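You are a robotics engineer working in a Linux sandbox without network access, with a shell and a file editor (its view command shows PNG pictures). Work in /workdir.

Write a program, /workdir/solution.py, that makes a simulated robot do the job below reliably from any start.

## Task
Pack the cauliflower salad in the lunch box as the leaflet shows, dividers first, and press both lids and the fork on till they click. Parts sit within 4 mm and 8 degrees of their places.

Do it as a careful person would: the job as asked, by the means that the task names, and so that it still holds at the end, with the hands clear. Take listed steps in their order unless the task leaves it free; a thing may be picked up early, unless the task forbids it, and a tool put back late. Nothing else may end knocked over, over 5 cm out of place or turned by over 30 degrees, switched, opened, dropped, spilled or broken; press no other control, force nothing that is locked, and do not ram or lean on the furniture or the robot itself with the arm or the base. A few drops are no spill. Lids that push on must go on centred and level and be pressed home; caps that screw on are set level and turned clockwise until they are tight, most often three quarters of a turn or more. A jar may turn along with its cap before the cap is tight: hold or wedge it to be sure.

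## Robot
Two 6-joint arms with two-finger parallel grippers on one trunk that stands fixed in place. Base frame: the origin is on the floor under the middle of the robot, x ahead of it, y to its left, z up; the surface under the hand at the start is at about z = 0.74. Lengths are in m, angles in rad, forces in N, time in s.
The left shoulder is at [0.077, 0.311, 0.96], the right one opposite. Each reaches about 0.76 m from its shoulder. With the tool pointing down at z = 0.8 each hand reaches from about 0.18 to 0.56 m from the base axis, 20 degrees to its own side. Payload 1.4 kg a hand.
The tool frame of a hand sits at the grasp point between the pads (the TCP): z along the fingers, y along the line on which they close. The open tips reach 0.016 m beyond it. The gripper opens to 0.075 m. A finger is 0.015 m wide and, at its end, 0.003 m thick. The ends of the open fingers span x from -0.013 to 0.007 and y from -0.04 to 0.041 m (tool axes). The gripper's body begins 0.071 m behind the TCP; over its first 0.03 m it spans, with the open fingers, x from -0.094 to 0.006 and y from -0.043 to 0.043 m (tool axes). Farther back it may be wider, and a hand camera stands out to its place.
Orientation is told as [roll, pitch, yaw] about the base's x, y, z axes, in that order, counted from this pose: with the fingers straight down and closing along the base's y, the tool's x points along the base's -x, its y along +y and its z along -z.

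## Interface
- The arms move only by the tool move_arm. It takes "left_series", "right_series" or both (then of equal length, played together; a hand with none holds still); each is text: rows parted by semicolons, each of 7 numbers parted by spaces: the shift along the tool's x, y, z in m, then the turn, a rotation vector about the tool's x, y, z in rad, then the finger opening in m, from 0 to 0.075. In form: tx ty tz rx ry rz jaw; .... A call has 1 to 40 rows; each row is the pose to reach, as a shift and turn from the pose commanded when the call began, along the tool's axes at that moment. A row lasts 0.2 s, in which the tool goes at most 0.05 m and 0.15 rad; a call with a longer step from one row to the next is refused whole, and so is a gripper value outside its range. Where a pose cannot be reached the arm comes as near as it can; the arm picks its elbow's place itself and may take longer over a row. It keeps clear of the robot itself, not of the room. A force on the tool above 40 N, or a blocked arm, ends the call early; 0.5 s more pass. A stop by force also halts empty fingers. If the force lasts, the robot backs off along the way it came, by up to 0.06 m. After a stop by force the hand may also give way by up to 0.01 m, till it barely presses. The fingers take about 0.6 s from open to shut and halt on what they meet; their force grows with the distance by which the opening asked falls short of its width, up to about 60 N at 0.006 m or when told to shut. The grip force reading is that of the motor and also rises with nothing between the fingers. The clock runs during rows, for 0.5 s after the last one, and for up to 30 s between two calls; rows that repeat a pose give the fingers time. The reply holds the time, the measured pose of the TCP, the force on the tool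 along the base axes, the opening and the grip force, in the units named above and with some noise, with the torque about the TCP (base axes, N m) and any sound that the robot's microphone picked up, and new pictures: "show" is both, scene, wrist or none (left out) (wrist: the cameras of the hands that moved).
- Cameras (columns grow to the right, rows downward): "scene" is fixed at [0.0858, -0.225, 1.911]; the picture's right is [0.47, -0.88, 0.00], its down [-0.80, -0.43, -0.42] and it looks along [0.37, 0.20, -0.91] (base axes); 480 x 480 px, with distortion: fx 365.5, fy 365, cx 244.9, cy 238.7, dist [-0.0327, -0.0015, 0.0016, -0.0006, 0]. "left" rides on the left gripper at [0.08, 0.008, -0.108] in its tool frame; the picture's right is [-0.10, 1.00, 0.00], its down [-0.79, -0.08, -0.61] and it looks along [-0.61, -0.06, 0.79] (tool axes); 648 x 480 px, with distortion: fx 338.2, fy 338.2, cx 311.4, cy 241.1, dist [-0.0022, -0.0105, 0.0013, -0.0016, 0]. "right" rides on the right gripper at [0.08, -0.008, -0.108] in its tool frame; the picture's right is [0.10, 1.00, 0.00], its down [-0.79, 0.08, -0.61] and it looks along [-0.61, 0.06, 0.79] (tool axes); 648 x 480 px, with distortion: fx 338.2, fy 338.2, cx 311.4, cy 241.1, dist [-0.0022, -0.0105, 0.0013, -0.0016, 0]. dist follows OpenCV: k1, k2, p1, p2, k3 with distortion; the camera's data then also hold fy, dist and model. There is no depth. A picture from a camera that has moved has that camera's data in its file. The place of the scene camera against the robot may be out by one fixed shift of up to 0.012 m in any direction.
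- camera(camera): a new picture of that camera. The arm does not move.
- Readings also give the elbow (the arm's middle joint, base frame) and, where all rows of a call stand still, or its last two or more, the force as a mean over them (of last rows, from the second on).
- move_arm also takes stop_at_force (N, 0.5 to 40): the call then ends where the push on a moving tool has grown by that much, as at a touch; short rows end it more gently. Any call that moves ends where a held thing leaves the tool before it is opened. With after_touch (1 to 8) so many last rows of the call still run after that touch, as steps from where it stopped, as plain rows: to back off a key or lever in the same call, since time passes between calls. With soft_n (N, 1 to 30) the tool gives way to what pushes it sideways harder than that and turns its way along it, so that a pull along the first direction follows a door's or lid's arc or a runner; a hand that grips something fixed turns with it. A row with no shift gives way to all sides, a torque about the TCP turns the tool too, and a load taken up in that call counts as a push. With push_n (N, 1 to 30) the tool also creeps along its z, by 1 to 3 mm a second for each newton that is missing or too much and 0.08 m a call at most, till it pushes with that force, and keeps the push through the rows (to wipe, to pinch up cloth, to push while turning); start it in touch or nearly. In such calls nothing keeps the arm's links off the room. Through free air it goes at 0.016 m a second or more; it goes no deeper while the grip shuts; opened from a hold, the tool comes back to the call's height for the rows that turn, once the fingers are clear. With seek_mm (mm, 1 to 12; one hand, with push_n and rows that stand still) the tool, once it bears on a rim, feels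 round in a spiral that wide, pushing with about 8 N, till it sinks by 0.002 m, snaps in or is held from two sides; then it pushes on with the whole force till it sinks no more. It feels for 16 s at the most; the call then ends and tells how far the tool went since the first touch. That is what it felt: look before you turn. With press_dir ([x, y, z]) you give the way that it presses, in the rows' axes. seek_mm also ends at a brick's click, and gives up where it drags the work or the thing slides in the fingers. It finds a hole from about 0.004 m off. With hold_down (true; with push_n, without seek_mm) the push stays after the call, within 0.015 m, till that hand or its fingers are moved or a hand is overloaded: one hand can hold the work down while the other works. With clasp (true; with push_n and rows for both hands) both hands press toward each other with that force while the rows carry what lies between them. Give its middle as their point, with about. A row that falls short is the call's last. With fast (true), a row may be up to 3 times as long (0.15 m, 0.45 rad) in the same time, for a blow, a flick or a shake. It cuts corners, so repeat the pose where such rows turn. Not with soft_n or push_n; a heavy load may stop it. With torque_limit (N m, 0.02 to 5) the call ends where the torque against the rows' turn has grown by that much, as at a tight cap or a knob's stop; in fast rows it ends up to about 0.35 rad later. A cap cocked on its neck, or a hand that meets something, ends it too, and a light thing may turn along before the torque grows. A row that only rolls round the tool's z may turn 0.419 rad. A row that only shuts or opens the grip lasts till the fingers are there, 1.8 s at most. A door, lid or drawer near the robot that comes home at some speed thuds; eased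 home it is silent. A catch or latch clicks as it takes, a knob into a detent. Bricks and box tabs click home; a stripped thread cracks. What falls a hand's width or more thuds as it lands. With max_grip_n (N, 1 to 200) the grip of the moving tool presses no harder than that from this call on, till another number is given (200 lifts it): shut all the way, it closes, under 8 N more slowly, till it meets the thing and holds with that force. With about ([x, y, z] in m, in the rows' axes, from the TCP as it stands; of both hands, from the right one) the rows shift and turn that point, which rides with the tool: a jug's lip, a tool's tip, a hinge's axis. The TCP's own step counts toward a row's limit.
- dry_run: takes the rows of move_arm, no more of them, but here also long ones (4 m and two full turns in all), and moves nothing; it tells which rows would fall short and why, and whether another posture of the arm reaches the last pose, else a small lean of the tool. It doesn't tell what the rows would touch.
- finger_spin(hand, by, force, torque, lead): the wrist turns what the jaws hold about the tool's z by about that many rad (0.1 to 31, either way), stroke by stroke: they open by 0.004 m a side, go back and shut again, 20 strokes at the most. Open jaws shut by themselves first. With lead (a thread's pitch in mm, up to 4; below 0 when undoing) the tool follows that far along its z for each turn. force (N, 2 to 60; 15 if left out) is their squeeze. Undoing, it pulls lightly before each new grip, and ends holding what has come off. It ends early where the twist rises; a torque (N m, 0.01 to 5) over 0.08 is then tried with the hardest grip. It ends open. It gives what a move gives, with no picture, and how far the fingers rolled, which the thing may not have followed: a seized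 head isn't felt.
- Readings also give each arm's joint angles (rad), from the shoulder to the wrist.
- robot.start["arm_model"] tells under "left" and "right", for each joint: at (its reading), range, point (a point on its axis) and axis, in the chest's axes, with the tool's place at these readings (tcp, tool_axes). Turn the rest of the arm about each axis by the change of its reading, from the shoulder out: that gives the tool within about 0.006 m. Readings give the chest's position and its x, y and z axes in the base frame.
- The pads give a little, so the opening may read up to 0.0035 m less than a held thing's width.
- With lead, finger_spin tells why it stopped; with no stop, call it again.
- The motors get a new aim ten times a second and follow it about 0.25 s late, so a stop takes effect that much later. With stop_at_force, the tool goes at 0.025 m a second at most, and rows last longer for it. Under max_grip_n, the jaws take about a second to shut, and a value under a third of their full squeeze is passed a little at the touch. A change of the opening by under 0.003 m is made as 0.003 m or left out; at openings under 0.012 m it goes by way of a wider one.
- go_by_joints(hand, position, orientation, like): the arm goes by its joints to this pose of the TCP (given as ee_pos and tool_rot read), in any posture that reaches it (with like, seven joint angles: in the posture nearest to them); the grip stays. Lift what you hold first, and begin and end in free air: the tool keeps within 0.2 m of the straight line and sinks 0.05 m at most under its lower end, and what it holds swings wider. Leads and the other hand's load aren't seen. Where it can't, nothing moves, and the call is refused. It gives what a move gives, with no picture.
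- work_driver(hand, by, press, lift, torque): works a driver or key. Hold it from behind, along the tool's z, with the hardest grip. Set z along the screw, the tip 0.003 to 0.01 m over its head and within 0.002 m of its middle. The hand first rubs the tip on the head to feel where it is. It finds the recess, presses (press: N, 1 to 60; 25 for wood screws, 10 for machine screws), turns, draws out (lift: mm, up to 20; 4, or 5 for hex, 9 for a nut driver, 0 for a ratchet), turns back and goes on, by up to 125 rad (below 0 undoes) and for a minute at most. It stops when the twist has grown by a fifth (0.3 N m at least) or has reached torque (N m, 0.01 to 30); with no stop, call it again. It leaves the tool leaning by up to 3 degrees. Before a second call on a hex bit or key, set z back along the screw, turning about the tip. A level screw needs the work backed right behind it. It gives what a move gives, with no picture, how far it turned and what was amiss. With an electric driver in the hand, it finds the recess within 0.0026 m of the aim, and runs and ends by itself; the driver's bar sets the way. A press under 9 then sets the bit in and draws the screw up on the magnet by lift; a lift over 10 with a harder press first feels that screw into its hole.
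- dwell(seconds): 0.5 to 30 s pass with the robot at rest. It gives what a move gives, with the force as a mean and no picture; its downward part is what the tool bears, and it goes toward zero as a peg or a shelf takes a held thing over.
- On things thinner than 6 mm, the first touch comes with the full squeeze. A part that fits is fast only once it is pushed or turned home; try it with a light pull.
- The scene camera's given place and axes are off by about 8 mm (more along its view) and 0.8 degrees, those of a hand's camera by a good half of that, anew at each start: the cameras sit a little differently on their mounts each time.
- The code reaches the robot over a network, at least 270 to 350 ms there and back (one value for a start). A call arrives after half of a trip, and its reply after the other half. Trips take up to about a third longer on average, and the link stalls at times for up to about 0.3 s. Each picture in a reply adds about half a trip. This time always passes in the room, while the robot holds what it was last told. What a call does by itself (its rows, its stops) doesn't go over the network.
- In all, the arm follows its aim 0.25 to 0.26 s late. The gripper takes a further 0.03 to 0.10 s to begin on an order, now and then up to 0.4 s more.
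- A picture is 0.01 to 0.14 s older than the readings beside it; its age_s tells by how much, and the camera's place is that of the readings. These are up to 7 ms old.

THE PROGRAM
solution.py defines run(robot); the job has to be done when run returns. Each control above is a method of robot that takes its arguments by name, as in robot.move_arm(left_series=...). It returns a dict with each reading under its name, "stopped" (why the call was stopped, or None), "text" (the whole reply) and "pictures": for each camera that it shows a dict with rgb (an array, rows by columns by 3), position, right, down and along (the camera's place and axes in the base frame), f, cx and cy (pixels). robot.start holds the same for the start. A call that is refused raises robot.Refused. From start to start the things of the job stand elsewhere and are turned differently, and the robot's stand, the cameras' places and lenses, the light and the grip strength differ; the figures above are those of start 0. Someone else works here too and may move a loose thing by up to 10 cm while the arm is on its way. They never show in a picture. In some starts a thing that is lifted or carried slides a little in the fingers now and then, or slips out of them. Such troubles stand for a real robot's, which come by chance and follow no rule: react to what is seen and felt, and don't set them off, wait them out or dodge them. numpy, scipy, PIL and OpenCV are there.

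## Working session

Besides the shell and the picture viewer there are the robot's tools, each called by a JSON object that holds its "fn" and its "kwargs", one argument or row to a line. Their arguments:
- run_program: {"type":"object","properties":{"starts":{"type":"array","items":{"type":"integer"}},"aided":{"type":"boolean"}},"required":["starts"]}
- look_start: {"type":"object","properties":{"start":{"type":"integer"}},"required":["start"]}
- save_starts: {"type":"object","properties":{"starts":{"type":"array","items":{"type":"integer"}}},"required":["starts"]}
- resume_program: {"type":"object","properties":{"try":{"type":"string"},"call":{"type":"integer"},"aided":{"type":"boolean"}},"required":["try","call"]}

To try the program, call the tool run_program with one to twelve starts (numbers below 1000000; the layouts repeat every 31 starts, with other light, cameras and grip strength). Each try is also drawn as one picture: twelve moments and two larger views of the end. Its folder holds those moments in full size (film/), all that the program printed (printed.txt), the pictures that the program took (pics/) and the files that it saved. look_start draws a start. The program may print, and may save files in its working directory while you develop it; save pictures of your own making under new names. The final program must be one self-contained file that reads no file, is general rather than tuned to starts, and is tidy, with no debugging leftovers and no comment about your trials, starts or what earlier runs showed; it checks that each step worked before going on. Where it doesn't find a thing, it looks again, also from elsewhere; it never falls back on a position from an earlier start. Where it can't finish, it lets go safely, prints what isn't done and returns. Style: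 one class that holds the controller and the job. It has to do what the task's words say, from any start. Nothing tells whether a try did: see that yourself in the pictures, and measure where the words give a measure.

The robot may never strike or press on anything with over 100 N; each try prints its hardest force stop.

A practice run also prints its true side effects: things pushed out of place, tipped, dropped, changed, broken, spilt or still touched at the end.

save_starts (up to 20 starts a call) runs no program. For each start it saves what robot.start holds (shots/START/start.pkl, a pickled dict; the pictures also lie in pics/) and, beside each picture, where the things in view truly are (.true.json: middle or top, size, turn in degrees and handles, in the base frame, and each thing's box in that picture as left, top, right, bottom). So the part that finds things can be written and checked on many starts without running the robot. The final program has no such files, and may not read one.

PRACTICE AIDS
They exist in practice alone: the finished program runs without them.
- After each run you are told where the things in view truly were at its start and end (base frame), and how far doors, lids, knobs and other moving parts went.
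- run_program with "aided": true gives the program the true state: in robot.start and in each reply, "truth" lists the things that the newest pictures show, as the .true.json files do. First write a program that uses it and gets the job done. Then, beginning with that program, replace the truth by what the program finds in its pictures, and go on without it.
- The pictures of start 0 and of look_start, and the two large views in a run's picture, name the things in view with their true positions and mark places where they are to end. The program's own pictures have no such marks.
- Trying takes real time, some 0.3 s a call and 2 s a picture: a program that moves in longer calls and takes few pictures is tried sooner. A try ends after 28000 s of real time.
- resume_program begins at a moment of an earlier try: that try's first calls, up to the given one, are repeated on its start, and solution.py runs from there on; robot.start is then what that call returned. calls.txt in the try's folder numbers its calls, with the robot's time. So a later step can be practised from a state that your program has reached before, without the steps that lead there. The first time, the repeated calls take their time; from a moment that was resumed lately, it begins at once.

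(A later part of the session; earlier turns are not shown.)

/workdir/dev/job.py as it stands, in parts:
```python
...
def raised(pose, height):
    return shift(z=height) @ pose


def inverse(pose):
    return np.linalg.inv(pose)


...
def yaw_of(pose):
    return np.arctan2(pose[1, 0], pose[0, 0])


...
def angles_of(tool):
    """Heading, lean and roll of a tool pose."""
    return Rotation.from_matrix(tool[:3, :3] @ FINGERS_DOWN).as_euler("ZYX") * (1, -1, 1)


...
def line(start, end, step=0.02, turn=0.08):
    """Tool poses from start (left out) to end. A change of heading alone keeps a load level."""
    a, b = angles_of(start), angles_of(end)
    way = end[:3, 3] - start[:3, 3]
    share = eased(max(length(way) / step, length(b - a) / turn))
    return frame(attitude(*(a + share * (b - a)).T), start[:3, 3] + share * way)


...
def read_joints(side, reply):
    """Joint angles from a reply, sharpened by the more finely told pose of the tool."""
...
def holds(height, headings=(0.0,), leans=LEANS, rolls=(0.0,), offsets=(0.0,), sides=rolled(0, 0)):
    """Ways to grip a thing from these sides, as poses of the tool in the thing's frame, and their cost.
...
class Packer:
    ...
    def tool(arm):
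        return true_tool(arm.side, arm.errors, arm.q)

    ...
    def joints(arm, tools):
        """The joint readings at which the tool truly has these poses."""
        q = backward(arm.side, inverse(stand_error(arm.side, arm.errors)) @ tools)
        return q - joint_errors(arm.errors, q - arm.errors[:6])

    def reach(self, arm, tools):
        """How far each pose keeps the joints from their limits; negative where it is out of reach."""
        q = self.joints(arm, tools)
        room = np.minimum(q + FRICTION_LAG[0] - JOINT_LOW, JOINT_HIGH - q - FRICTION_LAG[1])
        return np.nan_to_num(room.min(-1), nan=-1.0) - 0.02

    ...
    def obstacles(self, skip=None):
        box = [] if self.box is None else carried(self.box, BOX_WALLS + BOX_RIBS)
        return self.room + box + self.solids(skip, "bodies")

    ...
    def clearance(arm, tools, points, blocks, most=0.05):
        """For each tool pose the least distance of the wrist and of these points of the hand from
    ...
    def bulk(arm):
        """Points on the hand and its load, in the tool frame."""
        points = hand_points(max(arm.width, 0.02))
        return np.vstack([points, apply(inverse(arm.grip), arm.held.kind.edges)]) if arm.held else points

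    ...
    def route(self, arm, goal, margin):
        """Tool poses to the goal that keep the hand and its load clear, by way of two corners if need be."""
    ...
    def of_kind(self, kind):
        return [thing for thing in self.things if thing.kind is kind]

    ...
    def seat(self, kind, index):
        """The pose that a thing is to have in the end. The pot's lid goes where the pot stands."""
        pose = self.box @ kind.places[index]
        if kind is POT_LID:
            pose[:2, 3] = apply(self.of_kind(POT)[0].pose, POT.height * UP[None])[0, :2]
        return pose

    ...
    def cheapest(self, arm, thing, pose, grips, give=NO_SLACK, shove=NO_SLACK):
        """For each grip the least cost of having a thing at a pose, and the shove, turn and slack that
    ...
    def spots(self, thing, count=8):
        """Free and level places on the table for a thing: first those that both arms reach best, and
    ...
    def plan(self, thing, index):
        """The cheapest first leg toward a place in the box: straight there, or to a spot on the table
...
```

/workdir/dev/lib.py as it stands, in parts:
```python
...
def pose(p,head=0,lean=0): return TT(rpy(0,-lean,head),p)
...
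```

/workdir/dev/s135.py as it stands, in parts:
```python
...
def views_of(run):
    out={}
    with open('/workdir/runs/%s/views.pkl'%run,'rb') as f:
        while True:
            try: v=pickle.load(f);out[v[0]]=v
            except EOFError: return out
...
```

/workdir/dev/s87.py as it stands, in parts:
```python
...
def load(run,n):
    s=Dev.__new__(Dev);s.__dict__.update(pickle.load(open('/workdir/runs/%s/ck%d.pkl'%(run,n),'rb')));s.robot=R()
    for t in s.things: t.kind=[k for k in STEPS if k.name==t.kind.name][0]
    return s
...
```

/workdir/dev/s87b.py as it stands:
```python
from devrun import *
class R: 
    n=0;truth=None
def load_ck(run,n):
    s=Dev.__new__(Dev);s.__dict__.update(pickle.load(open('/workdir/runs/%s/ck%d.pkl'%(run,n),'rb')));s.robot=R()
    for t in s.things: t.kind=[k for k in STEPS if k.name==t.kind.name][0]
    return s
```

View /workdir/dev/a.png

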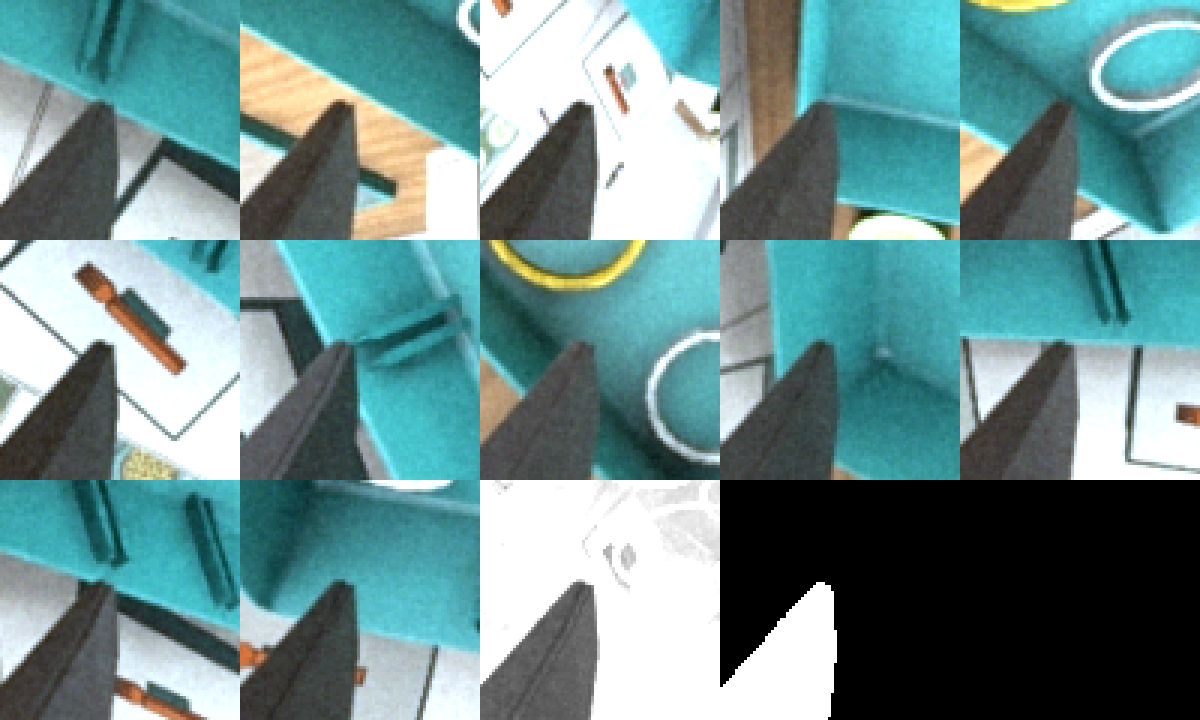

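```bash
cd /workdir/dev; cat > s163.py <<'E'
from s135 import *
run='055_start226';s=load_ck(run,1474)
f=s.of_kind(FORK)[0];print(f.pose[:3,3],dg(yaw_of(f.pose)))
for b in s.room: print(b.pose[:3,3].round(3),b.half.round(3))
print(s.plan(f,0) is not None)
s.room=[b for b in s.room if not(b.half[0]<.05 and abs(b.pose[1,3]+.16)<.02)]
r=s.plan(f,0);print(r and r.cost)
E
OMP_NUM_THREADS=1 python s163.py; cat src/g_job.py | sed -n 1,147p
```

```text
[ 0.2704 -0.2501  0.7404] -89.5
[0.045 0.    0.816] [0.13  0.43  0.046]
[0.01 0.   1.36] [0.1  0.38 0.5 ]
[0.499 0.255 0.744] [0.116 0.116 0.004]
[ 0.629 -0.083  0.882] [0.05  0.214 0.152]
[0.698 0.255 1.39 ] [0.05 1.5  0.75]
[ 0.367 -0.31   0.75 ] [0.045 0.025 0.009]
[ 0.328 -0.311  0.75 ] [0.045 0.025 0.009]
[ 0.3   -0.164  0.744] [0.045 0.025 0.009]
0 NO PLAN fork [ 0.27 -0.25  0.74] 0.0
False
0.2815395950187893

    # ------------------------------------------------------------------------------ the job

    def misplacement(self, thing, index):
        """How far a thing is from a place, as a share of the 4 mm and 8 degrees that are allowed.
        A divider is judged by its ends, which have to be between the ribs."""
        kind = thing.kind
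        gap = inverse(self.seat(kind, index)) @ thing.pose
        turns = np.abs((yaw_of(gap) - np.array(kind.turns) + np.pi) % (2 * np.pi) - np.pi)
        turn = 0 if len(turns) > 2 else turns.min()
        x, y, z = apply(gap, UP[None] * kind.height / 2)[0]
        away = abs(y) + turn * PLATE_BODY.half[0] if kind is DIVIDER else np.hypot(x, y)
        return max(away / 0.004, (z - kind.height / 2) / 0.005, np.hypot(tilt_of(gap), turn) / np.radians(8))

    def next_move(self, kind):
        """The thing to be packed next and the number of its place. What lies amiss in the box comes
        first, and places at the walls come before those in the middle."""
        own = self.of_kind(kind)
        free = [i for i in range(len(kind.places)) if i not in [thing.place for thing in own]]
        loose = [thing for thing in own if thing.place is None]
        moves = [(thing, i) for thing in loose if self.in_box(middle_of(thing)) for i in free]
        if moves:
            return min(moves, key=lambda move: (kind.places[move[1]][0, 3] == 0,
                                                length(self.seat(kind, move[1])[:3, 3] - middle_of(move[0]))))
        return min(loose, key=lambda thing: thing.tries + length(middle_of(thing) - self.box[:3, 3])), free[0]

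    def advance(self, thing, index):
        """Brings a thing one step nearer to its place: by a push if that is enough, else in the fingers."""
        kind, boxed, self.clicked = thing.kind, self.in_box(middle_of(thing)), False
        amiss = self.misplacement(thing, index)
        if not kind.press and amiss < self.allowance(thing):
            thing.place, thing.fast = index, kind is DIVIDER
            return
        leg = self.plan(thing, index)
        pushable = kind is CUCUMBER and boxed and tilt_of(thing.pose) < 0.06
        if pushable and (not leg or amiss < 4 and thing.tries < 8) and self.slide(thing, index, self.side_strokes):
            return
        if leg:
            self.carry(thing, index, leg)
        elif kind.press and amiss < 1.2:
            self.fasten(thing, index)
        elif kind.free and amiss < 0.9:     # within the tolerance, and there is no sure way to do better
            thing.place, thing.tries = index, max(thing.tries, 5)
        else:
            if boxed and kind.free:
                self.free_up(thing, index)
            thing.sure, thing.tries = False, thing.tries + 1

    def free_up(self, thing, index):
        """Helps the fingers to get at a thing in the box. A neighbour is taken out again, or the thing
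        is drawn into the open, which may tip an upright floret and is a last resort for that."""
        if thing.kind is CUCUMBER and thing.tries % 10 < 8 and self.slide(thing, index, self.top_strokes):
            return
        others = [other for other in self.of_kind(thing.kind) if other is not thing and self.in_box(middle_of(other))]
        for other in sorted(others, key=lambda other: length(middle_of(other) - middle_of(thing))):
            leg = length(middle_of(other) - middle_of(thing)) < 0.08 and self.plan(other, None)
            if leg:
                other.place = None
                self.carry(other, None, leg)
                return
        if has_fallen(thing) or thing.tries > 4:
            self.slide(thing, index, self.top_strokes)

    def deliver(self, arm, spot, index):
        """Tries more than one way of setting the held thing down. Tells whether one worked."""
        kind, grip = arm.held.kind, arm.grip
        for tries in range(1 if spot is not None else 7 if kind is DIVIDER else 2):
            if tries and kind is DIVIDER:
                self.follow_box(self.look(arm))
                arm.grip = grip
                self.straighten(arm)
            if arm.held and self.put(arm, spot, index):
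                return True
            if not arm.held:
                break
        return False

    def carry(self, thing, index, leg):
        """Carries a thing along one leg, and checks how it has come to rest."""
        kind, boxed, fallen = thing.kind, self.in_box(middle_of(thing)), has_fallen(thing)
        meant = thing.pose @ leg.turn @ leg.hold
        picked = self.pick(thing, leg)
        thing.tries += bool(boxed or not picked)
        if not picked:
            self.shunned.append(meant)
            return
        arm = leg.arm
        if not self.deliver(arm, leg.spot, index):
            thing.tries += 1
            if arm.held:
                self.let_go(arm)
        elif leg.spot is not None:
            thing.sure = not fallen and self.confirm(thing, [self.look(arm)])
        elif kind.press:
            self.fasten(thing, index)
        else:
            view, thing.place = self.look(arm), index
            if not (self.follow_box(view) and self.confirm(thing, [view]) and self.misplacement(thing, index) < 0.6):
                self.inspect([thing])
            if kind is DIVIDER and thing.place is not None:
                thing.fast, thing.pose = True, self.seat(kind, index)

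    def fasten(self, thing, index):
        """Presses home a thing that lies on its place, unless it has clicked already."""
        thing.place = index
        if not self.clicked and (thing.kind is not FORK or self.inspect([thing])):
            self.press(thing)
        if self.clicked:
            thing.fast, thing.sure, thing.pose = True, True, self.seat(thing.kind, index)
        else:
            thing.place, thing.sure = None, False

    @staticmethod
    def allowance(thing):
        """The misplacement that passes. It leaves room for errors of measurement, less after each try."""
        return min(0.72 + 0.04 * thing.tries, 1.0)

    def inspect(self, things):
        """Measures packed things from three sides; those that are amiss count as loose again."""
        views = self.look_around(np.mean([middle_of(thing) for thing in things], 0))
        for thing in things:
            thing.sure = self.confirm(thing, views, 0.03)
            if thing.sure and thing.kind in (FLORET, FORK):     # one that has fallen over looks much the same
                pose = self.examine(thing.kind, thing.pose, views, self.screens(thing)).pose
                if tilt_of(pose) > (0.5 if thing.kind is FLORET else min(0.3 + 0.1 * thing.tries, 0.8)):
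                    thing.pose = pose
            if not thing.sure or self.misplacement(thing, thing.place) > self.allowance(thing):
                thing.place = None
        return all(thing.place is not None for thing in things)

    def pack(self, kind):
        for _ in range(10 * len(kind.places) + 10):
            own = self.of_kind(kind)
            doubtful = [thing for thing in self.things
                        if not thing.sure and (thing.kind is kind or self.in_box(middle_of(thing)))]
            if self.missing(kind):
                self.survey()
                if self.missing(kind):
                    raise RuntimeError(f"a {kind.name} was not found")
            elif doubtful:
                self.study(doubtful[0])
            elif any(thing.place is None for thing in own):
                self.advance(*self.next_move(kind))
            elif not kind.free or self.inspect(own):
                return
        raise RuntimeError(f"a {kind.name} is not in its place")
```

```bash
cd /workdir/dev; cat src/e_find.py
```

```text
    # ------------------------------------------------------------------------------ finding the things

    def find_board(self, views):
        """Finds the cutting board, and by it the table's edges, the leaflet and the wall."""
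        x, y = self.box[:2, 3]
        for guess in patches(views, BOARD_FACE, (x - 0.02, y + 0.24), (x + 0.15, y + 0.45), 2):
            found = fit(views, guess, [BOARD_TOP], [0.02, 0.02, 0.002, 0.003, 0.003, 0.02], (40, 25, 12, 6, 4))
            if found.share > 0.5:
                self.board = level(*found.pose[:2, 3], TABLE, yaw_of(found.pose))
                self.room = ROBOT_BODY + carried(self.board, [BOARD, LEAFLET, WALL])
                return True
        return False

    def ground(self, points):
        """The height of what is under points, and their distance from the step at the board's edge."""
        step = distance(points * (1, 1, 0), solid(shift(z=-1 - TABLE) @ self.board, (*2 * BOARD.half[:2], 2)))
        return TABLE + np.where(step < 0, 2 * BOARD.half[2], BOX_FLOOR * self.in_box(points)), np.abs(step)

    def in_box(self, points, margin=0.0):
        return (np.abs((points - self.box[:3, 3]) @ self.box[:3, :2]) < np.array(BOX_SIZE[:2]) / 2 + margin).all(-1)

    def covered(self):
        """Whether the lid lies loose on the box and hides it."""
        return any(not lid.fast and self.in_box(lid.pose[:3, 3], 0.05) and not any(lid is arm.held for arm in self.arms)
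                   for lid in self.of_kind(BOX_LID))

    @staticmethod
    def match(kind, guess, views, spread, widths, screens, spots=None):
        """Fits a thing to the views and scores the fit by its outline and by the colours of so many
        spots, or leniently by the first."""
        found = fit(views[:4], guess, kind.parts, spread, widths, screens)
        if kind is POT_LID:
            sides = sorted(found.pose @ rolled(kind.height, 0, np.pi), key=tilt_of)
            found.pose = sides[1] if hollow(views[:4], sides[0]) else sides[0]
        fills = [filling(views, found.pose, area, screens, not spots) for area in kind.inside[:spots or 1]]
        found.fills = fills
        found.score = found.share * float(ramp(found.seen, 0.1, 0.3)) * np.prod(fills)
        found.sure = found.score > 0.5 and min(fills) > 0.85 and tilt_of(found.pose) < 0.06
        return found

    def examine(self, kind, guess, views, screens, lift=0.0):
        """Fits a thing near a rough pose, in each of the ways in which it may lie there, on the ground or
        on something that lifts it."""
        middle = apply(guess, UP[None] * kind.height / 2)[0]
        views = sorted([view for view in views if in_view(view, middle + UP * kind.height / 2)],
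                       key=lambda view: length(view.pose[:3, 3] - middle))
        floor, step = self.ground(middle)
        upright = level(*middle[:2], guess[2, 3] if lift else floor + (0.005 if kind is DIVIDER else 0), yaw_of(guess))
        firm, loose = (0.002, 0.003, 1.0), (0.005, 0.15, 0.94)      # spread in height and tilt, and credit
        tries = [(upright @ level(0, 0, 0, turn), *(loose if lift else firm))
                 for turn in ((0, np.pi) if kind is FORK else (0,))]
        if tilt_of(guess) > 0.06 or guess[2, 3] > upright[2, 3] + 0.004:
            tries.append((guess, *loose))
        at_edge = len(kind.turns) > 2 and step < 0.03
        if at_edge:
            outward = np.round(np.arctan2(*(middle - self.board[:3, 3])[1::-1]) / (np.pi / 2)) * np.pi / 2
            tries += [(level(*middle[:2], 2 * (TABLE + BOARD.half[2]) - floor), *firm),
                      (level(*middle[:2], TABLE + 0.006, outward) @ frame(about(1, 0.25)), 0.005, 0.2, 0.94)]
        spots = 1 if kind is CUCUMBER and self.in_box(middle) else len(kind.inside)     # its skin is too dark there
        finds = []

        def attempt(pose, rise, tilt, credit):
            spread = [0.01, 0.01, rise, tilt, tilt, max(1e-3 if len(kind.turns) > 2 else 0.1, tilt * (tilt > 0.1))]
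            widths = (40, 25, 16, 10, 7, 6) if kind is BOX_LID and credit < 1 else (16, 10, 7, 6)
            found = self.match(kind, pose, views, spread, widths, screens, spots)
            support = self.ground(apply(found.pose, ring(0.008, 0)))[0].max()
            found.score *= 0.6 if at_edge and credit == 1 and abs(found.pose[2, 3] - support) > 0.005 else credit
            finds.append(found)
            return found.score > 0.88

        if not any(attempt(*each) for each in tries):
            best = max(finds, key=lambda found: found.score).pose @ shift(z=kind.height / 2)
            for fall in kind.falls:
                pose = level(*best[:3, 3], yaw_of(best)) @ shift(z=-kind.height / 2) @ fall
                if attempt(pose, 0.003 + lift / 10, 0.15, 0.9) or max(found.score for found in finds) < 0.1:
                    break
        self.last_finds = finds
        return max(finds, key=lambda found: found.score)

    def detect(self, views, middle, extent, least):
        """Adds the missing things that the views show around a point. By the box they may lie on top of something."""
        low = np.maximum(middle[:2] - extent, self.board[:2, 3] + TABLE_LOW)
        high = np.minimum(middle[:2] + extent, self.board[:2, 3] + TABLE_HIGH)
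        self.admit(self.candidates(views, low, high, 0.0), least)
        low, high = np.maximum(low, self.box[:2, 3] - (0.13, 0.17)), np.minimum(high, self.box[:2, 3] + (0.13, 0.17))
        finds = [found for lift in (0.016, 0.032, 0.048, 0.064) for found in self.candidates(views, low, high, lift)]
        self.admit(finds, max(least, 0.45))

    def candidates(self, views, low, high, lift):
        """Fits of the missing kinds of things within these bounds. Those that have misled before count less."""
        screens, finds = self.screens(), []
        for kind in filter(self.missing, STEPS) if (high - low > 0.01).all() else ():
            for guess in patches(views, kind.face, low, high, len(kind.places) + 5, lift):
                if distance(guess[:3, 3] + 0.02 * UP, carried(self.board, [LEAFLET])[0]) > 0.01:
                    found = self.examine(kind, guess, views, screens, lift)
                    found.kind = kind
                    found.score *= 0.6 ** sum(other is kind and length(place - found.pose[:3, 3]) < 0.03
                                              for other, place in self.refuted)
                    finds.append(found)
        self.all_finds = finds
        return finds

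    def admit(self, finds, least):
        """Takes the best of the fits for things, unless they lie within something else."""
        for found in sorted(finds, key=lambda found: (found.kind is not BOX_LID, -found.score)):
            kind, foot = found.kind, found.pose[:3, 3]
            thing = Record(kind=kind, pose=found.pose, sure=found.sure, place=None, fast=False, doubted=False, tries=0)
            clash = (any(length(middle_of(thing) - middle_of(other)) < 0.025 for other in self.things)
                     or kind is DIVIDER and nearest(foot[None], self.solids(None, "bodies"), 0.01)[0] < 0
                     or kind is BOX_LID and self.in_box(foot, 0.06) and foot[2] < TABLE + 0.015)
            if found.score > least and not clash and self.missing(kind):
                self.things.append(thing)

    def of_kind(self, kind):
        return [thing for thing in self.things if thing.kind is kind]

    def missing(self, kind):
        return len(kind.places) - len(self.of_kind(kind))

    def survey(self):
        """Looks over the whole table, from other sides too as long as something is missing."""
        for turn, lean, ahead in ((0, 0.1, 0), (0.6, 0.25, 0.04), (-0.6, 0.0, -0.03)):
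            views = []
            for arm, targets in ((self.left, ((-0.12, 0.1), (0.1, 0.2), (0.1, 0.44), (-0.1, 0.48), (-0.1, 0.27))),
                                 (self.right, ((0.06, -0.35), (-0.11, -0.3), (-0.13, -0.05), (0.02, -0.03)))):
                for x, y in targets:
                    views.append(self.look_at(arm, self.box[:3, 3] + (x + ahead, y, 0), 0.28, lean, turn))
            views = [view for view in views if view]
            if self.board is not None or self.find_board(views):
                self.things = [thing for thing in self.things if thing.place is not None]
                self.detect(views, self.box[:3, 3], 1.0, 0.3)
                if not any(self.missing(kind) for kind in STEPS):
                    return
        if self.board is None:
            raise RuntimeError("the cutting board was not found")

    def follow_box(self, view):
        """Takes the box to be where this view shows it, with all that is in it. Tells whether it is shown."""
        if self.covered():
            return False
        guess = level(*self.box[:2, 3], TABLE, yaw_of(self.box))
        lid = next((thing for thing in self.of_kind(BOX_LID) if thing.fast), None)
        if view.arm.held and view.arm.held.kind is BOX_LID:
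            view = cleared(view)
        slots = [FILLED_SLOTS[thing.place] for thing in self.of_kind(DIVIDER) if thing.fast]
        found = fit([view], guess, SHUT_BOX if lid else [BOX_SHELL] + BOX_RINGS + slots,
                    [0.002, 0.002, 0.0008, 0.003, 0.003, 0.01], (14, 8, 4, 3), self.solids(lid, "screens"))
        self.last_box = found
        if found.share < 0.4 or found.visible < 24:
            return False
        self.move_box(found.pose)
        return True

    def move_box(self, pose):
        for thing in self.things:
            if self.in_box(middle_of(thing)) and not any(thing is arm.held for arm in self.arms):
                thing.pose = pose @ inverse(self.box) @ thing.pose
        self.box = pose

    def recover_box(self, arm):
        """Finds the box anew from farther off."""
        for turn, lean in ((0, 0.1), (0.5, 0.3), (-0.5, 0.0)):
            view = self.look_at(arm, self.box[:3, 3], 0.3, lean, turn)
            found = view and not self.follow_box(view) and self.find_box(view)
            if found:
                self.move_box(level(*found.pose[:2, 3], TABLE, yaw_of(found.pose)))
            if view and self.follow_box(view):
                return
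        raise RuntimeError("the lunch box was lost from sight")

    def confirm(self, thing, views, tilt=0.003):
        """Corrects the pose of a thing by views that should show it. Tells whether they do."""
        tilt = max(tilt, 0.05 * (tilt_of(thing.pose) > 0.06))
        spread = [0.006, 0.006, 0.0015 + 0.01 * tilt, tilt, tilt, 1e-3 if len(thing.kind.turns) > 2 else 0.05]
        found = self.match(thing.kind, thing.pose, views, spread, (20, 12, 6, 4), self.screens(thing))
        self.last_confirm = found
        if found.score > 0.25:
            thing.pose = found.pose
        return found.score > 0.25

    def look_around(self, point):
        """Close views of a place from three sides. In the box they are steep, and lined up on the box."""
        arm = min(self.arms, key=lambda arm: length(point - SHOULDER[arm.side]))
        boxed, views = self.in_box(point) and not self.covered(), []
        for turn, lean in ((-0.7, 0.1), (0.0, -0.1), (0.7, 0.1)) if boxed else ((-0.9, 0.6), (0.0, 0.1), (0.9, 0.6)):
            view = self.look_at(arm, point, 0.21, lean, turn)
            if view and (not boxed or self.follow_box(view)):
                view.box = self.box
                views.append(view)
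        for view in views:
            view.pose = self.box @ inverse(view.box) @ view.pose
        if boxed and not views:
            self.recover_box(arm)
        return views

    def study(self, thing):
        """Looks closely at a thing that was not seen well. If it is not plainly there, a better fit is
        sought around it, and if it is gone, over the whole table."""
        middle = middle_of(thing)
        views = self.look_around(middle)
        found = self.examine(thing.kind, thing.pose, views, self.screens(thing))
        self.things = [other for other in self.things if other is not thing]
        if found.score < 0.3 and thing.doubted:
            self.refuted.append((thing.kind, thing.pose[:3, 3]))
        if found.score < 0.7:
            self.detect(views, middle, 0.11, max(0.5, found.score + 0.1))
        if self.missing(thing.kind) and found.score > 0.3:
            thing.pose, thing.sure = found.pose, True
            self.things.append(thing)
            return
        if self.missing(thing.kind):
            self.survey()
        for other in self.of_kind(thing.kind):
            away = length(middle_of(other) - middle)
            if away < 0.06 and other.place is None:
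                other.tries = max(other.tries, thing.tries)
            if away < 0.01:
                other.sure = other.doubted = True
```

```bash
cd /workdir/dev; grep -h -A1 "PICK divider" ../runs/05[2-5]_*/printed.txt ../runs/049_*/printed.txt | grep " e\[" | sed 's/.* e\[[^,]*, [^,]*, \([^]]*\)\].*/\1/' | sort -n | sed -n '1,3p;$p' | tr '\n' ' '; echo; grep -n "stopped" ../runs/055_start171/printed.txt | cut -c1-250; n=$(grep -n "stopped" ../runs/055_start171/printed.txt | head -1 | cut -d: -f1); sed -n "$((n-8)),$((n+8))p" ../runs/055_start171/printed.txt | cut -c1-140
```

```text
-2.1 -2.1 -2.0 2.7 
161:   ! 667 move_arm ['stopped in row 9 (right hand): the force on the tool passed its limit at 42 N (the readings are from after the stop); the commanded pose is now the measured one']
596   confirm corn cup 1 sc1.00 seen1.00 d [-1.6, 0.2, 0.1] e[-0.3, 2.2, -0.1] t0/0
606   down [-0.6, -1.3, -4.8] [-0.2, 0.4, -0.1] att [150.0, -15.0, -0.0] F [-2.0, -2.0, 2.0]
622   PUT FAILED
635   PUT FAILED
   ! 638 move_arm ['right hand out of reach, approached as far as the arm can: row 26 (row 26: joint 2, 4 at its end (1 is at the shoulder);
651   PUT FAILED
651   PUT FAILED
651   PUT FAILED
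   ! 667 move_arm ['stopped in row 9 (right hand): the force on the tool passed its limit at 42 N (the readings are from after the stop); th
   ! 670 move_arm ['right hand out of reach, approached as far as the arm can: row 7 (row 7: joint 4 at its end (1 is at the shoulder); shor
675   grip sc0.45 seen0.74 w 54.2 d [-0.9, 0.1, -2.3] [0.0, 0.2, 0.0] e[0.3, -5.6, -4.1] t0/21
682   down [0.6, -0.5, 0.9] [-0.5, -0.4, -0.1] att [135.0, -14.0, 0.0] F [-2.0, -0.0, 3.0]
684 STUDY corn cup [ 0.448 -0.2  ]
691   studied [0.95] e[1.0, -0.2, 0.5] t0/0
691 PICK corn cup [ 0.453 -0.192] right cost1.6 direct
693   confirm corn cup 1 sc1.00 seen1.00 d [0.8, 1.3, 0.3] e[1.8, 1.2, 0.8] t0/0
702   down [-0.4, -0.5, -0.3] [-0.2, 0.8, -0.2] att [60.0, 22.0, 0.0] F [-1.0, -1.0, 2.0]
```

```bash
cd /workdir/dev; sed -n 148,175p ../runs/055_start171/printed.txt | cut -c1-330; cat > s164.py <<'E'
from s135 import *
run='055_start171';L=load('/workdir/runs/'+run);s=load_ck(run,593) if os.path.exists('/workdir/runs/%s/ck593.pkl'%run) else None
for n in range(594,684):
    name,kw,r=L[n]
    if name=='camera': print(n,'cam');continue
    k=[k for k in kw if 'series' in k]
    print(n,name[:4],k[0][0] if k else '',len(kw[k[0]].split(';')) if k else '',np.round(r['right_ee_pos'],3),np.round(r['right_joint angles'],2),np.round(r['right_ft_force'],0),'%.3f'%r['right_gripper_width'])
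print(JOINT_LOW,JOINT_HIGH)
E
OMP_NUM_THREADS=1 python s164.py | sed 's/  */ /g'
```

```text
575   down [-0.5, -0.0, 1.9] [-0.7, 0.3, -0.1] att [60.0, -15.0, 0.0] F [-2.0, -0.0, 3.0]
580   grip sc0.96 seen0.74 w 52.3 d [-0.6, -0.0, 0.2] [-0.0, 0.3, -0.0] e[0.9, 1.7, -0.4] t0/1
588   down [-0.6, -0.5, 0.7] [-0.1, -0.1, 0.0] att [-135.0, -15.0, -0.0] F [-0.0, -0.0, 2.0]
591   confirm corn cup 1 sc1.00 seen1.00 d [-0.2, -2.0, -0.5] e[1.3, 2.0, -0.2] t0/0
591 PICK corn cup [0.448 0.038] right cost1.5 direct
596   confirm corn cup 1 sc1.00 seen1.00 d [-1.6, 0.2, 0.1] e[-0.3, 2.2, -0.1] t0/0
606   down [-0.6, -1.3, -4.8] [-0.2, 0.4, -0.1] att [150.0, -15.0, -0.0] F [-2.0, -2.0, 2.0]
622   PUT FAILED
635   PUT FAILED
   ! 638 move_arm ['right hand out of reach, approached as far as the arm can: row 26 (row 26: joint 2, 4 at its end (1 is at the shoulder); short by 0.006 m and 0.0 rad)']
651   PUT FAILED
651   PUT FAILED
651   PUT FAILED
   ! 667 move_arm ['stopped in row 9 (right hand): the force on the tool passed its limit at 42 N (the readings are from after the stop); the commanded pose is now the measured one']
   ! 670 move_arm ['right hand out of reach, approached as far as the arm can: row 7 (row 7: joint 4 at its end (1 is at the shoulder); short by 0.008 m and 0.0 rad)']
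675   grip sc0.45 seen0.74 w 54.2 d [-0.9, 0.1, -2.3] [0.0, 0.2, 0.0] e[0.3, -5.6, -4.1] t0/21
682   down [0.6, -0.5, 0.9] [-0.5, -0.4, -0.1] att [135.0, -14.0, 0.0] F [-2.0, -0.0, 3.0]
684 STUDY corn cup [ 0.448 -0.2  ]
691   studied [0.95] e[1.0, -0.2, 0.5] t0/0
691 PICK corn cup [ 0.453 -0.192] right cost1.6 direct
693   confirm corn cup 1 sc1.00 seen1.00 d [0.8, 1.3, 0.3] e[1.8, 1.2, 0.8] t0/0
702   down [-0.4, -0.5, -0.3] [-0.2, 0.8, -0.2] att [60.0, 22.0, 0.0] F [-1.0, -1.0, 2.0]
706   grip sc0.84 seen0.79 w 52.1 d [1.7, -0.1, 0.9] [-0.0, 0.1, 0.0] e[1.9, 1.3, -0.8] t0/0
726   down [-0.1, -0.4, -0.1] [0.0, -0.3, -0.4] att [63.0, 22.0, -0.0] F [-2.0, -1.0, 2.0]
726   let go est[0.0, -0.4, -0.1] t0 F [-2.0, -1.0, 2.0]
729   confirm corn cup 1 sc0.88 seen0.73 d [0.6, 0.4, -0.6] est[0.6, 0.4, -0.6] t0 TRUE[0.3, -0.2, -0.3] t0
729 DONE corn cup
729 PICK dressing pot [0.446 0.263] left cost6.0 [0.45 0.14]
594 move r 40 [0.447 0.013 0.862] [ 0.85 1. 0. 0.89 1.29 1.83 -1.64] [-7. -9. -1.] 0.049
595 move r 7 [0.455 0.036 0.858] [ 0.88 1.05 0. 0.8 1.28 1.86 -1.77] [-8. -9. -1.] 0.049
596 cam
597 move r 3 [0.456 0.037 0.858] [ 0.88 1.05 0. 0.8 1.28 1.86 -1.77] [ -5. -10. -0.] 0.074
598 move r 7 [0.451 0.037 0.845] [ 0.88 1.05 0. 0.86 1.23 1.84 -1.78] [-1. -1. 2.] 0.074
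599 move r 9 [0.452 0.038 0.824] [ 0.88 1.07 0. 0.9 1.17 1.83 -1.78] [-0. 1. 2.] 0.074
600 move r 8 [0.451 0.037 0.808] [ 0.88 1.06 0. 0.98 1.08 1.83 -1.78] [1. 1. 2.] 0.074
601 move r 4 [0.452 0.036 0.808] [ 0.88 1.06 0. 0.98 1.08 1.84 -1.78] [-0. 0. 2.] 0.074
602 move r 6 [0.452 0.036 0.808] [ 0.88 1.08 0. 0.96 1.11 1.85 -1.77] [-7. -8. 0.] 0.074
603 move r 5 [0.452 0.037 0.795] [ 0.88 1.11 0. 0.95 1.09 1.85 -1.77] [-5. -7. 1.] 0.074
604 move r 5 [0.452 0.036 0.798] [ 0.88 1.11 0. 0.93 1.11 1.85 -1.77] [-6. -8. -1.] 0.074
605 move r 7 [0.454 0.038 0.792] [ 0.88 1.1 0. 0.96 1.06 1.85 -1.77] [ 0. -0. 3.] 0.074
606 move r 4 [0.452 0.035 0.783] [ 0.88 1.12 0. 0.96 1.06 1.85 -1.77] [-1. -3. 3.] 0.074
607 move r 3 [0.451 0.035 0.783] [ 0.88 1.12 0. 0.96 1.06 1.85 -1.77] [-2. -2. 4.] 0.052
608 move r 14 [0.454 0.03 0.853] [ 0.87 1.04 0. 0.83 1.27 1.85 -1.78] [-1. 1. -4.] 0.052
609 move r 7 [0.454 0.026 0.876] [ 0.86 1.04 0. 0.75 1.37 1.85 -1.78] [-6. -6. -2.] 0.052
610 move r 7 [0.453 0.023 0.894] [ 0.86 1.07 0. 0.62 1.49 1.85 -1.79] [-5. -4. -2.] 0.052
611 move r 3 [0.453 0.022 0.894] [ 0.86 1.07 0. 0.62 1.5 1.85 -1.79] [-7. -7. -2.] 0.052
612 move r 8 [0.455 0.024 0.929] [ 0.86 0.98 0. 0.65 1.48 1.85 -1.79] [ 2. 4. -2.] 0.052
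613 move r 4 [0.454 0.023 0.928] [ 0.86 0.99 0. 0.64 1.5 1.85 -1.79] [-7. -8. -3.] 0.052
614 move r 8 [0.455 0.023 0.957] [ 0.86 0.93 0. 0.64 1.5 1.85 -1.79] [-0. -0. -4.] 0.052
615 move r 7 [0.454 0.021 0.989] [ 0.85 0.86 0. 0.65 1.5 1.84 -1.79] [ 4. 3. -2.] 0.052
616 move r 7 [0.452 0.019 1.025] [ 0.85 0.8 0. 0.61 1.52 1.84 -1.79] [4. 3. 0.] 0.052
617 move r 7 [0.45 0.016 1.052] [ 0.85 0.74 0. 0.62 1.51 1.84 -1.79] [ 2. 1. -4.] 0.052
618 move r 7 [0.445 0.01 1.083] [ 0.85 0.67 0. 0.64 1.5 1.84 -1.79] [ 3. 2. -0.] 0.052
619 move r 8 [0.44 0.002 1.115] [ 0.85 0.6 0. 0.63 1.5 1.84 -1.79] [ 1. 2. -2.] 0.052
620 move r 7 [ 0.432 -0.008 1.146] [ 0.85 0.52 0. 0.64 1.5 1.84 -1.79] [ 1. 1. -2.] 0.052
621 move r 8 [ 0.419 -0.022 1.185] [ 0.85 0.44 0. 0.64 1.5 1.84 -1.79] [3. 2. 1.] 0.052
622 move r 9 [ 0.405 -0.039 1.221] [ 0.84 0.36 0. 0.62 1.52 1.83 -1.79] [ 1. -1. -5.] 0.052
623 move r 8 [ 0.387 -0.056 1.256] [ 0.85 0.26 0. 0.64 1.5 1.84 -1.79] [3. 1. 1.] 0.052
624 move r 9 [ 0.366 -0.081 1.293] [ 0.85 0.16 0. 0.63 1.52 1.83 -1.8 ] [ 1. -1. -4.] 0.052
625 move r 10 [ 0.341 -0.111 1.329] [ 0.84 0.04 0. 0.64 1.5 1.82 -1.8 ] [ 2. -0. -4.] 0.052
626 move r 10 [ 0.308 -0.148 1.365] [ 0.83 -0.09 0. 0.65 1.5 1.82 -1.81] [ 2. -2. -3.] 0.052
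627 move r 12 [ 0.263 -0.198 1.402] [ 0.82 -0.24 0. 0.63 1.51 1.79 -1.81] [ 2. -1. -2.] 0.052
628 move r 15 [ 0.205 -0.268 1.423] [ 0.85 -0.42 0. 0.61 1.55 1.85 -1.76] [ 1. -2. 3.] 0.052
629 move r 25 [ 0.099 -0.379 1.437] [ 0.83 -0.75 0. 0.61 1.53 1.82 -1.79] [-2. -0. 4.] 0.052
630 move r 40 [ 0.279 -0.182 1.379] [ 0.82 -0.18 0. 0.63 1.55 1.79 -1.77] [ 1. -2. 4.] 0.052
631 move r 5 [ 0.291 -0.168 1.369] [ 0.82 -0.13 0. 0.63 1.56 1.79 -1.77] [ 1. -2. -0.] 0.052
632 move r 13 [ 0.244 -0.217 1.409] [ 0.82 -0.3 0. 0.63 1.52 1.78 -1.79] [ 3. -1. -4.] 0.052
633 move r 16 [ 0.18 -0.296 1.431] [ 0.87 -0.51 0. 0.63 1.54 1.86 -1.78] [ 3. -1. -1.] 0.052
634 move r 39 [ 0.014 -0.477 1.401] [ 0.85 -1.04 0. 0.63 1.53 1.82 -1.79] [-5. -3. 5.] 0.052
635 move r 15 [ 0.069 -0.422 1.426] [ 0.87 -0.86 0. 0.61 1.54 1.84 -1.78] [ 3. 1. -6.] 0.052
636 move r 23 [ 0.161 -0.318 1.427] [ 0.87 -0.57 0. 0.62 1.57 1.86 -1.76] [ 1. -4. -1.] 0.052
637 move r 40 [-0.014 -0.514 1.375] [ 0.86 -1.16 0. 0.64 1.53 1.83 -1.78] [-3. -2. 4.] 0.052
638 move r 32 [-0.098 -0.609 1.276] [ 0.85 -1.5 0. 0.64 1.52 1.83 -1.78] [1. 1. 1.] 0.052
639 go_b [-0.096 -0.606 1.278] [ 0.85 -1.49 0. 0.64 1.53 1.83 -1.78] [-4. -5. 2.] 0.052
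640 dwel [-0.096 -0.606 1.278] [ 0.85 -1.49 0. 0.64 1.53 1.83 -1.78] [-4. -4. 2.] 0.052
641 move r 10 [-0.081 -0.59 1.301] [ 0.85 -1.42 0. 0.64 1.53 1.83 -1.78] [-1. -1. -3.] 0.052
642 move r 9 [-0.059 -0.566 1.333] [ 0.86 -1.32 0. 0.63 1.52 1.83 -1.78] [ 1. 1. -4.] 0.052
643 move r 11 [-0.029 -0.534 1.36 ] [ 0.86 -1.22 0. 0.65 1.52 1.84 -1.78] [ 5. 4. -7.] 0.052
644 move r 11 [ 0.003 -0.5 1.388] [ 0.86 -1.1 0. 0.64 1.53 1.85 -1.78] [ 3. 2. -5.] 0.052
645 move r 13 [ 0.045 -0.451 1.409] [ 0.86 -0.96 0. 0.65 1.54 1.85 -1.78] [-1. -1. -2.] 0.052
646 move r 17 [ 0.11 -0.376 1.429] [ 0.86 -0.75 0. 0.64 1.54 1.85 -1.77] [ 0. -2. -1.] 0.052
647 move r 40 [ 0.279 -0.174 1.373] [ 0.84 -0.18 0. 0.65 1.55 1.8 -1.78] [ 2. -1. 1.] 0.052
648 move r 9 [ 0.308 -0.144 1.349] [ 0.84 -0.06 0. 0.64 1.56 1.8 -1.77] [-0. -2. -2.] 0.052
649 move r 12 [ 0.268 -0.188 1.388] [ 0.83 -0.22 0. 0.65 1.53 1.79 -1.79] [ 4. -2. 2.] 0.052
650 move r 14 [ 0.212 -0.256 1.41 ] [ 0.91 -0.4 0. 0.64 1.58 1.88 -1.74] [ 1. -1. 4.] 0.052
651 move r 23 [ 0.126 -0.361 1.428] [ 0.88 -0.72 0. 0.68 1.52 1.87 -1.76] [-0. 1. 0.] 0.052
652 move r 40 [ 0.283 -0.163 1.358] [ 0.88 -0.16 0. 0.69 1.56 1.83 -1.75] [ 2. -2. -0.] 0.052
653 move r 40 [ 0.393 -0.029 1.187] [ 0.9 0.38 0. 0.69 1.56 1.88 -1.74] [-1. 0. 1.] 0.052
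654 move r 8 [ 0.404 -0.013 1.153] [ 0.9 0.48 0. 0.68 1.56 1.88 -1.74] [-2. -1. -1.] 0.052
655 move r 9 [ 0.395 -0.028 1.186] [ 0.9 0.39 0. 0.69 1.55 1.87 -1.74] [ 1. 1. -2.] 0.052
656 move r 9 [ 0.382 -0.045 1.22 ] [ 0.89 0.29 0. 0.71 1.54 1.87 -1.74] [ 1. 2. -1.] 0.052
657 move r 9 [ 0.364 -0.067 1.257] [ 0.89 0.18 0. 0.72 1.52 1.86 -1.75] [2. 0. 0.] 0.052
658 move r 10 [ 0.34 -0.097 1.296] [ 0.88 0.05 0. 0.73 1.52 1.84 -1.75] [3. 1. 4.] 0.052
659 move r 10 [ 0.308 -0.133 1.334] [ 0.88 -0.09 0. 0.74 1.52 1.84 -1.76] [ 2. 0. -2.] 0.052
660 move r 12 [ 0.269 -0.182 1.371] [ 0.88 -0.25 0. 0.74 1.52 1.84 -1.77] [ 2. -2. 2.] 0.052
661 move r 14 [ 0.216 -0.253 1.393] [ 0.79 -0.44 0. 0.73 1.57 1.78 -1.75] [ 0. -1. 4.] 0.052
662 move r 21 [ 0.131 -0.346 1.414] [ 0.8 -0.73 0. 0.76 1.53 1.82 -1.76] [ 1. -2. 3.] 0.052
663 move r 40 [ 0.297 -0.169 1.336] [ 0.79 -0.17 0. 0.77 1.56 1.77 -1.74] [ 1. -2. -1.] 0.052
664 move r 40 [ 0.408 -0.055 1.164] [ 0.81 0.37 0. 0.77 1.56 1.82 -1.74] [-0. 1. 2.] 0.052
665 move r 40 [ 0.442 -0.018 0.924] [ 0.81 0.93 0. 0.76 1.55 1.82 -1.74] [-1. -0. 0.] 0.052
666 move r 40 [ 0.414 -0.053 0.77 ] [ 0.83 1.34 0. 0.71 1.61 1.92 -1.73] [-4. 5. 29.] 0.055
667 move r 40 [ 0.415 -0.054 0.779] [ 0.86 1.31 0. 0.78 1.58 2. -1.72] [5. 9. 3.] 0.055
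668 go_b [ 0.416 -0.052 0.779] [ 0.86 1.31 0. 0.78 1.59 2. -1.72] [-0. -0. 1.] 0.055
669 dwel [ 0.416 -0.052 0.779] [ 0.86 1.31 0. 0.78 1.58 2. -1.72] [-1. 0. 2.] 0.055
670 move r 9 [ 0.422 -0.047 0.802] [ 0.86 1.23 0. 0.82 1.55 2. -1.72] [ 4. 6. -3.] 0.054
671 go_b [ 0.423 -0.045 0.801] [ 0.86 1.23 0. 0.82 1.54 2. -1.72] [ 2. 6. -0.] 0.054
672 dwel [ 0.424 -0.044 0.8 ] [ 0.86 1.23 0. 0.82 1.54 2. -1.72] [ 1. 3. -1.] 0.054
673 move r 9 [ 0.431 -0.037 0.829] [ 0.86 1.16 0. 0.82 1.53 2. -1.72] [ 2. 3. -3.] 0.054
674 move r 14 [ 0.454 -0.2 0.853] [ 0.45 0.51 0. 1.77 0.82 1.83 -1.93] [ 6. 4. -1.] 0.054
675 cam
676 move r 8 [ 0.453 -0.203 0.831] [ 0.45 0.56 0. 1.79 0.78 1.84 -1.93] [-0. 0. 2.] 0.054
677 move r 10 [ 0.452 -0.204 0.808] [ 0.45 0.6 0. 1.83 0.69 1.84 -1.93] [1. 1. 2.] 0.054
678 move r 8 [ 0.451 -0.204 0.785] [ 0.45 0.65 0. 1.86 0.61 1.84 -1.93] [1. 2. 1.] 0.054
679 move r 4 [ 0.455 -0.202 0.793] [ 0.45 0.63 0. 1.87 0.6 1.84 -1.94] [ 4. 3. -2.] 0.054
680 move r 4 [ 0.453 -0.203 0.789] [ 0.45 0.64 0. 1.87 0.6 1.84 -1.94] [-1. -0. 1.] 0.054
681 move r 4 [ 0.453 -0.203 0.789] [ 0.45 0.64 0. 1.87 0.6 1.84 -1.93] [-1. -1. 1.] 0.054
682 move r 6 [ 0.454 -0.203 0.777] [ 0.45 0.67 0. 1.86 0.57 1.84 -1.94] [-3. -1. 4.] 0.054
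683 move r 3 [ 0.454 -0.203 0.777] [ 0.45 0.67 0. 1.87 0.57 1.84 -1.94] [-1. -0. 3.] 0.075
[-2.58 -1.535 -1.03 -1.535 -1.535 -2.059] [2.58 2.059 1.48 1.535 1.535 2.059]
```

```bash
cd /workdir/dev; cp -r src src_bak20; grep -n "def moved" -A8 src/a_base.py; grep -n "def offset" -A8 src/a_base.py; grep -n "def line" -A12 src/a_base.py;  grep -n "def eased" -A8 src/a_base.py; grep -n "def paced" -A8 src/a_base.py; grep -n "^HOVER" src/*.py; cat ed.py
```

```text
64:def moved(pose, step):
65-    """The pose shifted by step[:3] and turned about its own origin by the vector step[3:]."""
66-    return frame(Rotation.from_rotvec(step[3:]).as_matrix() @ pose[:3, :3], pose[:3, 3] + step[:3])
67-
68-
69-def offset(pose, origin):
70-    """The step that takes origin to pose: the inverse of moved."""
71-    turn = Rotation.from_matrix(pose[..., :3, :3] @ np.swapaxes(origin[..., :3, :3], -1, -2))
72-    return np.concatenate([pose[..., :3, 3] - origin[..., :3, 3], turn.as_rotvec()], -1)
69:def offset(pose, origin):
70-    """The step that takes origin to pose: the inverse of moved."""
71-    turn = Rotation.from_matrix(pose[..., :3, :3] @ np.swapaxes(origin[..., :3, :3], -1, -2))
72-    return np.concatenate([pose[..., :3, 3] - origin[..., :3, 3], turn.as_rotvec()], -1)
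73-
74-
75-def length(vectors):
76-    return np.linalg.norm(vectors, axis=-1)
77-
122:def line(start, end, step=0.02, turn=0.08):
123-    """Tool poses from start (left out) to end. A change of heading alone keeps a load level."""
124-    a, b = angles_of(start), angles_of(end)
125-    way = end[:3, 3] - start[:3, 3]
126-    share = eased(max(length(way) / step, length(b - a) / turn))
127-    return frame(attitude(*(a + share * (b - a)).T), start[:3, 3] + share * way)
128-
129-
130-def solid(pose, size, corner=0.0):
131-    """An obstacle on this pose: a block, or an upright cylinder if the corners have a radius."""
132-    half = np.array(size) / 2
133-    return Record(pose=pose @ shift(z=half[2]), half=half, corner=corner)
134-
109:def eased(steps):
110-    """The shares of a way of so many full steps, from a gentle start to a gentle end."""
111-    count = int(1.25 * steps) + 1
112-    speed = np.minimum(np.minimum(np.arange(count), np.arange(count)[::-1]) + 0.7, 1 + count / 6)
113-    return np.cumsum(speed)[:, None] / speed.sum()
114-
115-
116-def paced(step):
117-    """The stages of a change of the joints at a slow and even pace."""
116:def paced(step):
117-    """The stages of a change of the joints at a slow and even pace."""
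118-    count = int(np.abs(step).max() / 0.014) + 1
119-    return step * np.arange(1, count + 1)[:, None] / count
120-
121-
122-def line(start, end, step=0.02, turn=0.08):
123-    """Tool poses from start (left out) to end. A change of heading alone keeps a load level."""
124-    a, b = angles_of(start), angles_of(end)
src/a_base.py:21:HOVER = 0.07        # from this far above a grip the hand takes its last look
def sub(path,old,new,count=1):
    s=open(path).read();assert s.count(old)>=1,(path,old);open(path,'w').write(s.replace(old,new,count))
def between(path,a,b,new):
    s=open(path).read();i=s.index(a);j=s.index(b,i+1) if b else len(s);open(path,'w').write(s[:i]+new+s[j:])
A,B,C,D,E,F,G=['/workdir/dev/src/'+n+'.py' for n in('a_base','b_pics','c_things','d_ctrl','e_find','f_plan','g_job')]
```

```bash
cd /workdir/dev; cat > s165.py <<'E'
from s135 import *
run='055_start171';L=load('/workdir/runs/'+run);V=views_of(run);s=load_ck(run,591)
arm=s.right;cup=s.of_kind(CORN_CUP)[0]
arm.motor=arm.q=read_joints('right',L[607][2]);arm.held=cup;arm.grip=V[675][6];arm.width=.052
print(dg(angles_of(arm.grip)),arm.grip[:3,3])
arm.motor=arm.q=read_joints('right',L[608][2]);print(arm.q,s.reach(arm,s.tool(arm)))
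cup.pose=s.tool(arm)@inverse(arm.grip)
for k in range(4):
    target=s.seat(CORN_CUP,0);cost,(variant,)=s.cheapest(arm,cup,target,arm.grip[None],NO_SLACK);planned=target@variant@arm.grip
    goal=raised(planned,HOVER);print(cost,dg(angles_of(goal)),s.joints(arm,goal),s.route(arm,goal,.015) is not None)
    p=line(s.tool(arm),goal);print('  ',s.reach(arm,p).min().round(3),s.clearance(arm,p,s.bulk(arm),s.obstacles(cup)).min().round(3))
    s.shunned.append(planned)
E
OMP_NUM_THREADS=1 python s165.py
```

```text
[0.0, -14.6, 0.0] [0.0004 0.     0.0401]
[ 0.867   1.0459 -0.7365  1.2717 -0.2771 -1.7752] 0.22225150753185557
[3.0036] [-87.3, -14.9, -0.2] [ 0.2128  1.1216 -0.888   1.3516  0.2324  1.7178] False
   -1.02 0.02
[4.0036] [-87.3, -14.9, -0.2] [ 0.2128  1.1216 -0.888   1.3516  0.2324  1.7178] False
   -1.02 0.02
[5.0036] [-87.3, -14.9, -0.2] [ 0.2128  1.1216 -0.888   1.3516  0.2324  1.7178] False
   -1.02 0.02
[6.0036] [-87.3, -14.9, -0.2] [ 0.2128  1.1216 -0.888   1.3516  0.2324  1.7178] False
   -1.02 0.02
```

```bash
cd /workdir/dev; cat > s166.py <<'E'
from s135 import *
import glob,re,collections
seen={};out=collections.defaultdict(list)
for run in sorted(glob.glob('/workdir/runs/04*_*')+glob.glob('/workdir/runs/055_*')+glob.glob('/workdir/runs/03[5-9]_*'))[::-1]:
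    run=run.split('/')[-1];lay=int(run.split('start')[1])%31
    if lay in seen or not os.path.exists('/workdir/runs/%s/printed.txt'%run): continue
    m=re.search(r'(\d+) PICK corn cup',open('/workdir/runs/%s/printed.txt'%run).read())
    if not m or not os.path.exists('/workdir/runs/%s/ck%s.pkl'%(run,m.group(1))): continue
    try: s=load_ck(run,int(m.group(1)))
    except Exception as e: continue
    seen[lay]=(run,int(m.group(1)));s.shunned=[]
    for kind in (CORN_CUP,POT):
        t=s.of_kind(kind)[0];G=kind.holds.poses
        for pose in [t.pose]+list(s.spots(t,3)):
          for arm in s.arms:
            take,tv=s.cheapest(arm,t,pose,G);leave,lv=s.cheapest(arm,t,s.seat(kind,0),G)
            for i in np.nonzero(np.isfinite(take+leave))[0]:
                arm.q=s.joints(arm,raised(pose@tv[i]@G[i],HOVER));arm.held,arm.grip,arm.width=t,G[i],kind.width
                r=s.route(arm,raised(s.seat(kind,0)@lv[i]@G[i],HOVER),.015);arm.held=None
                out[i].append(r is not None)
        full=s.plan(t,0);keep=kind.holds;kind.holds=Record(poses=G[2:],cost=keep.cost[2:]);less=s.plan(t,0);kind.holds=keep
        print(lay,kind.name[:4],'%.1f %.1f'%(full.cost if full else 99,less.cost if less else 99),end=' | ')
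    print(flush=True)
for i in sorted(out): print('lean %.2f'%LEANS[i],sum(out[i]),len(out[i]))
pickle.dump(seen,open('cupck.pkl','wb'))
E
OMP_NUM_THREADS=1 timeout 550 python s166.py
```

```text
9 corn 0.4 0.4 | 9 dres 0.0 0.0 | 
5 corn 0.4 0.4 | 5 dres 0.5 0.5 | 
2 corn 1.3 1.3 | 2 dres 0.5 0.5 | 
0 corn 0.6 0.6 | 0 dres 1.5 1.5 | 
16 corn 3.0 3.1 | 16 dres 5.9 5.9 | 
7 corn 2.3 2.3 | 7 dres 4.0 4.0 | 
14 corn 1.3 1.3 | 14 dres 3.1 3.1 | 
12 corn 0.6 0.6 | 12 dres 0.7 0.7 | 
10 corn 0.7 0.7 | 10 dres 1.5 1.5 | 
3 corn 0.4 0.4 | 3 dres 0.5 0.5 | 
17 corn 1.9 1.9 | 17 dres 2.0 2.0 | 
15 corn 0.4 0.4 | 15 dres 0.5 0.5 | 
13 corn 0.4 0.4 | 13 dres 1.5 1.5 | 
6 corn 1.0 1.0 | 6 dres 1.9 1.9 | 
4 corn 0.6 0.6 | 4 dres 1.5 1.5 | 
1 corn 0.6 0.6 | 1 dres 1.2 1.2 | 
11 corn 0.4 0.4 | 11 dres 0.0 0.0 | 
lean -0.39 35 50
lean -0.26 85 92
lean -0.13 96 99
lean 0.00 94 94
lean 0.13 78 78
lean 0.26 98 98
lean 0.39 139 139
lean 0.52 178 178
lean 0.65 216 216
lean 0.78 223 223
lean 0.91 98 98
```

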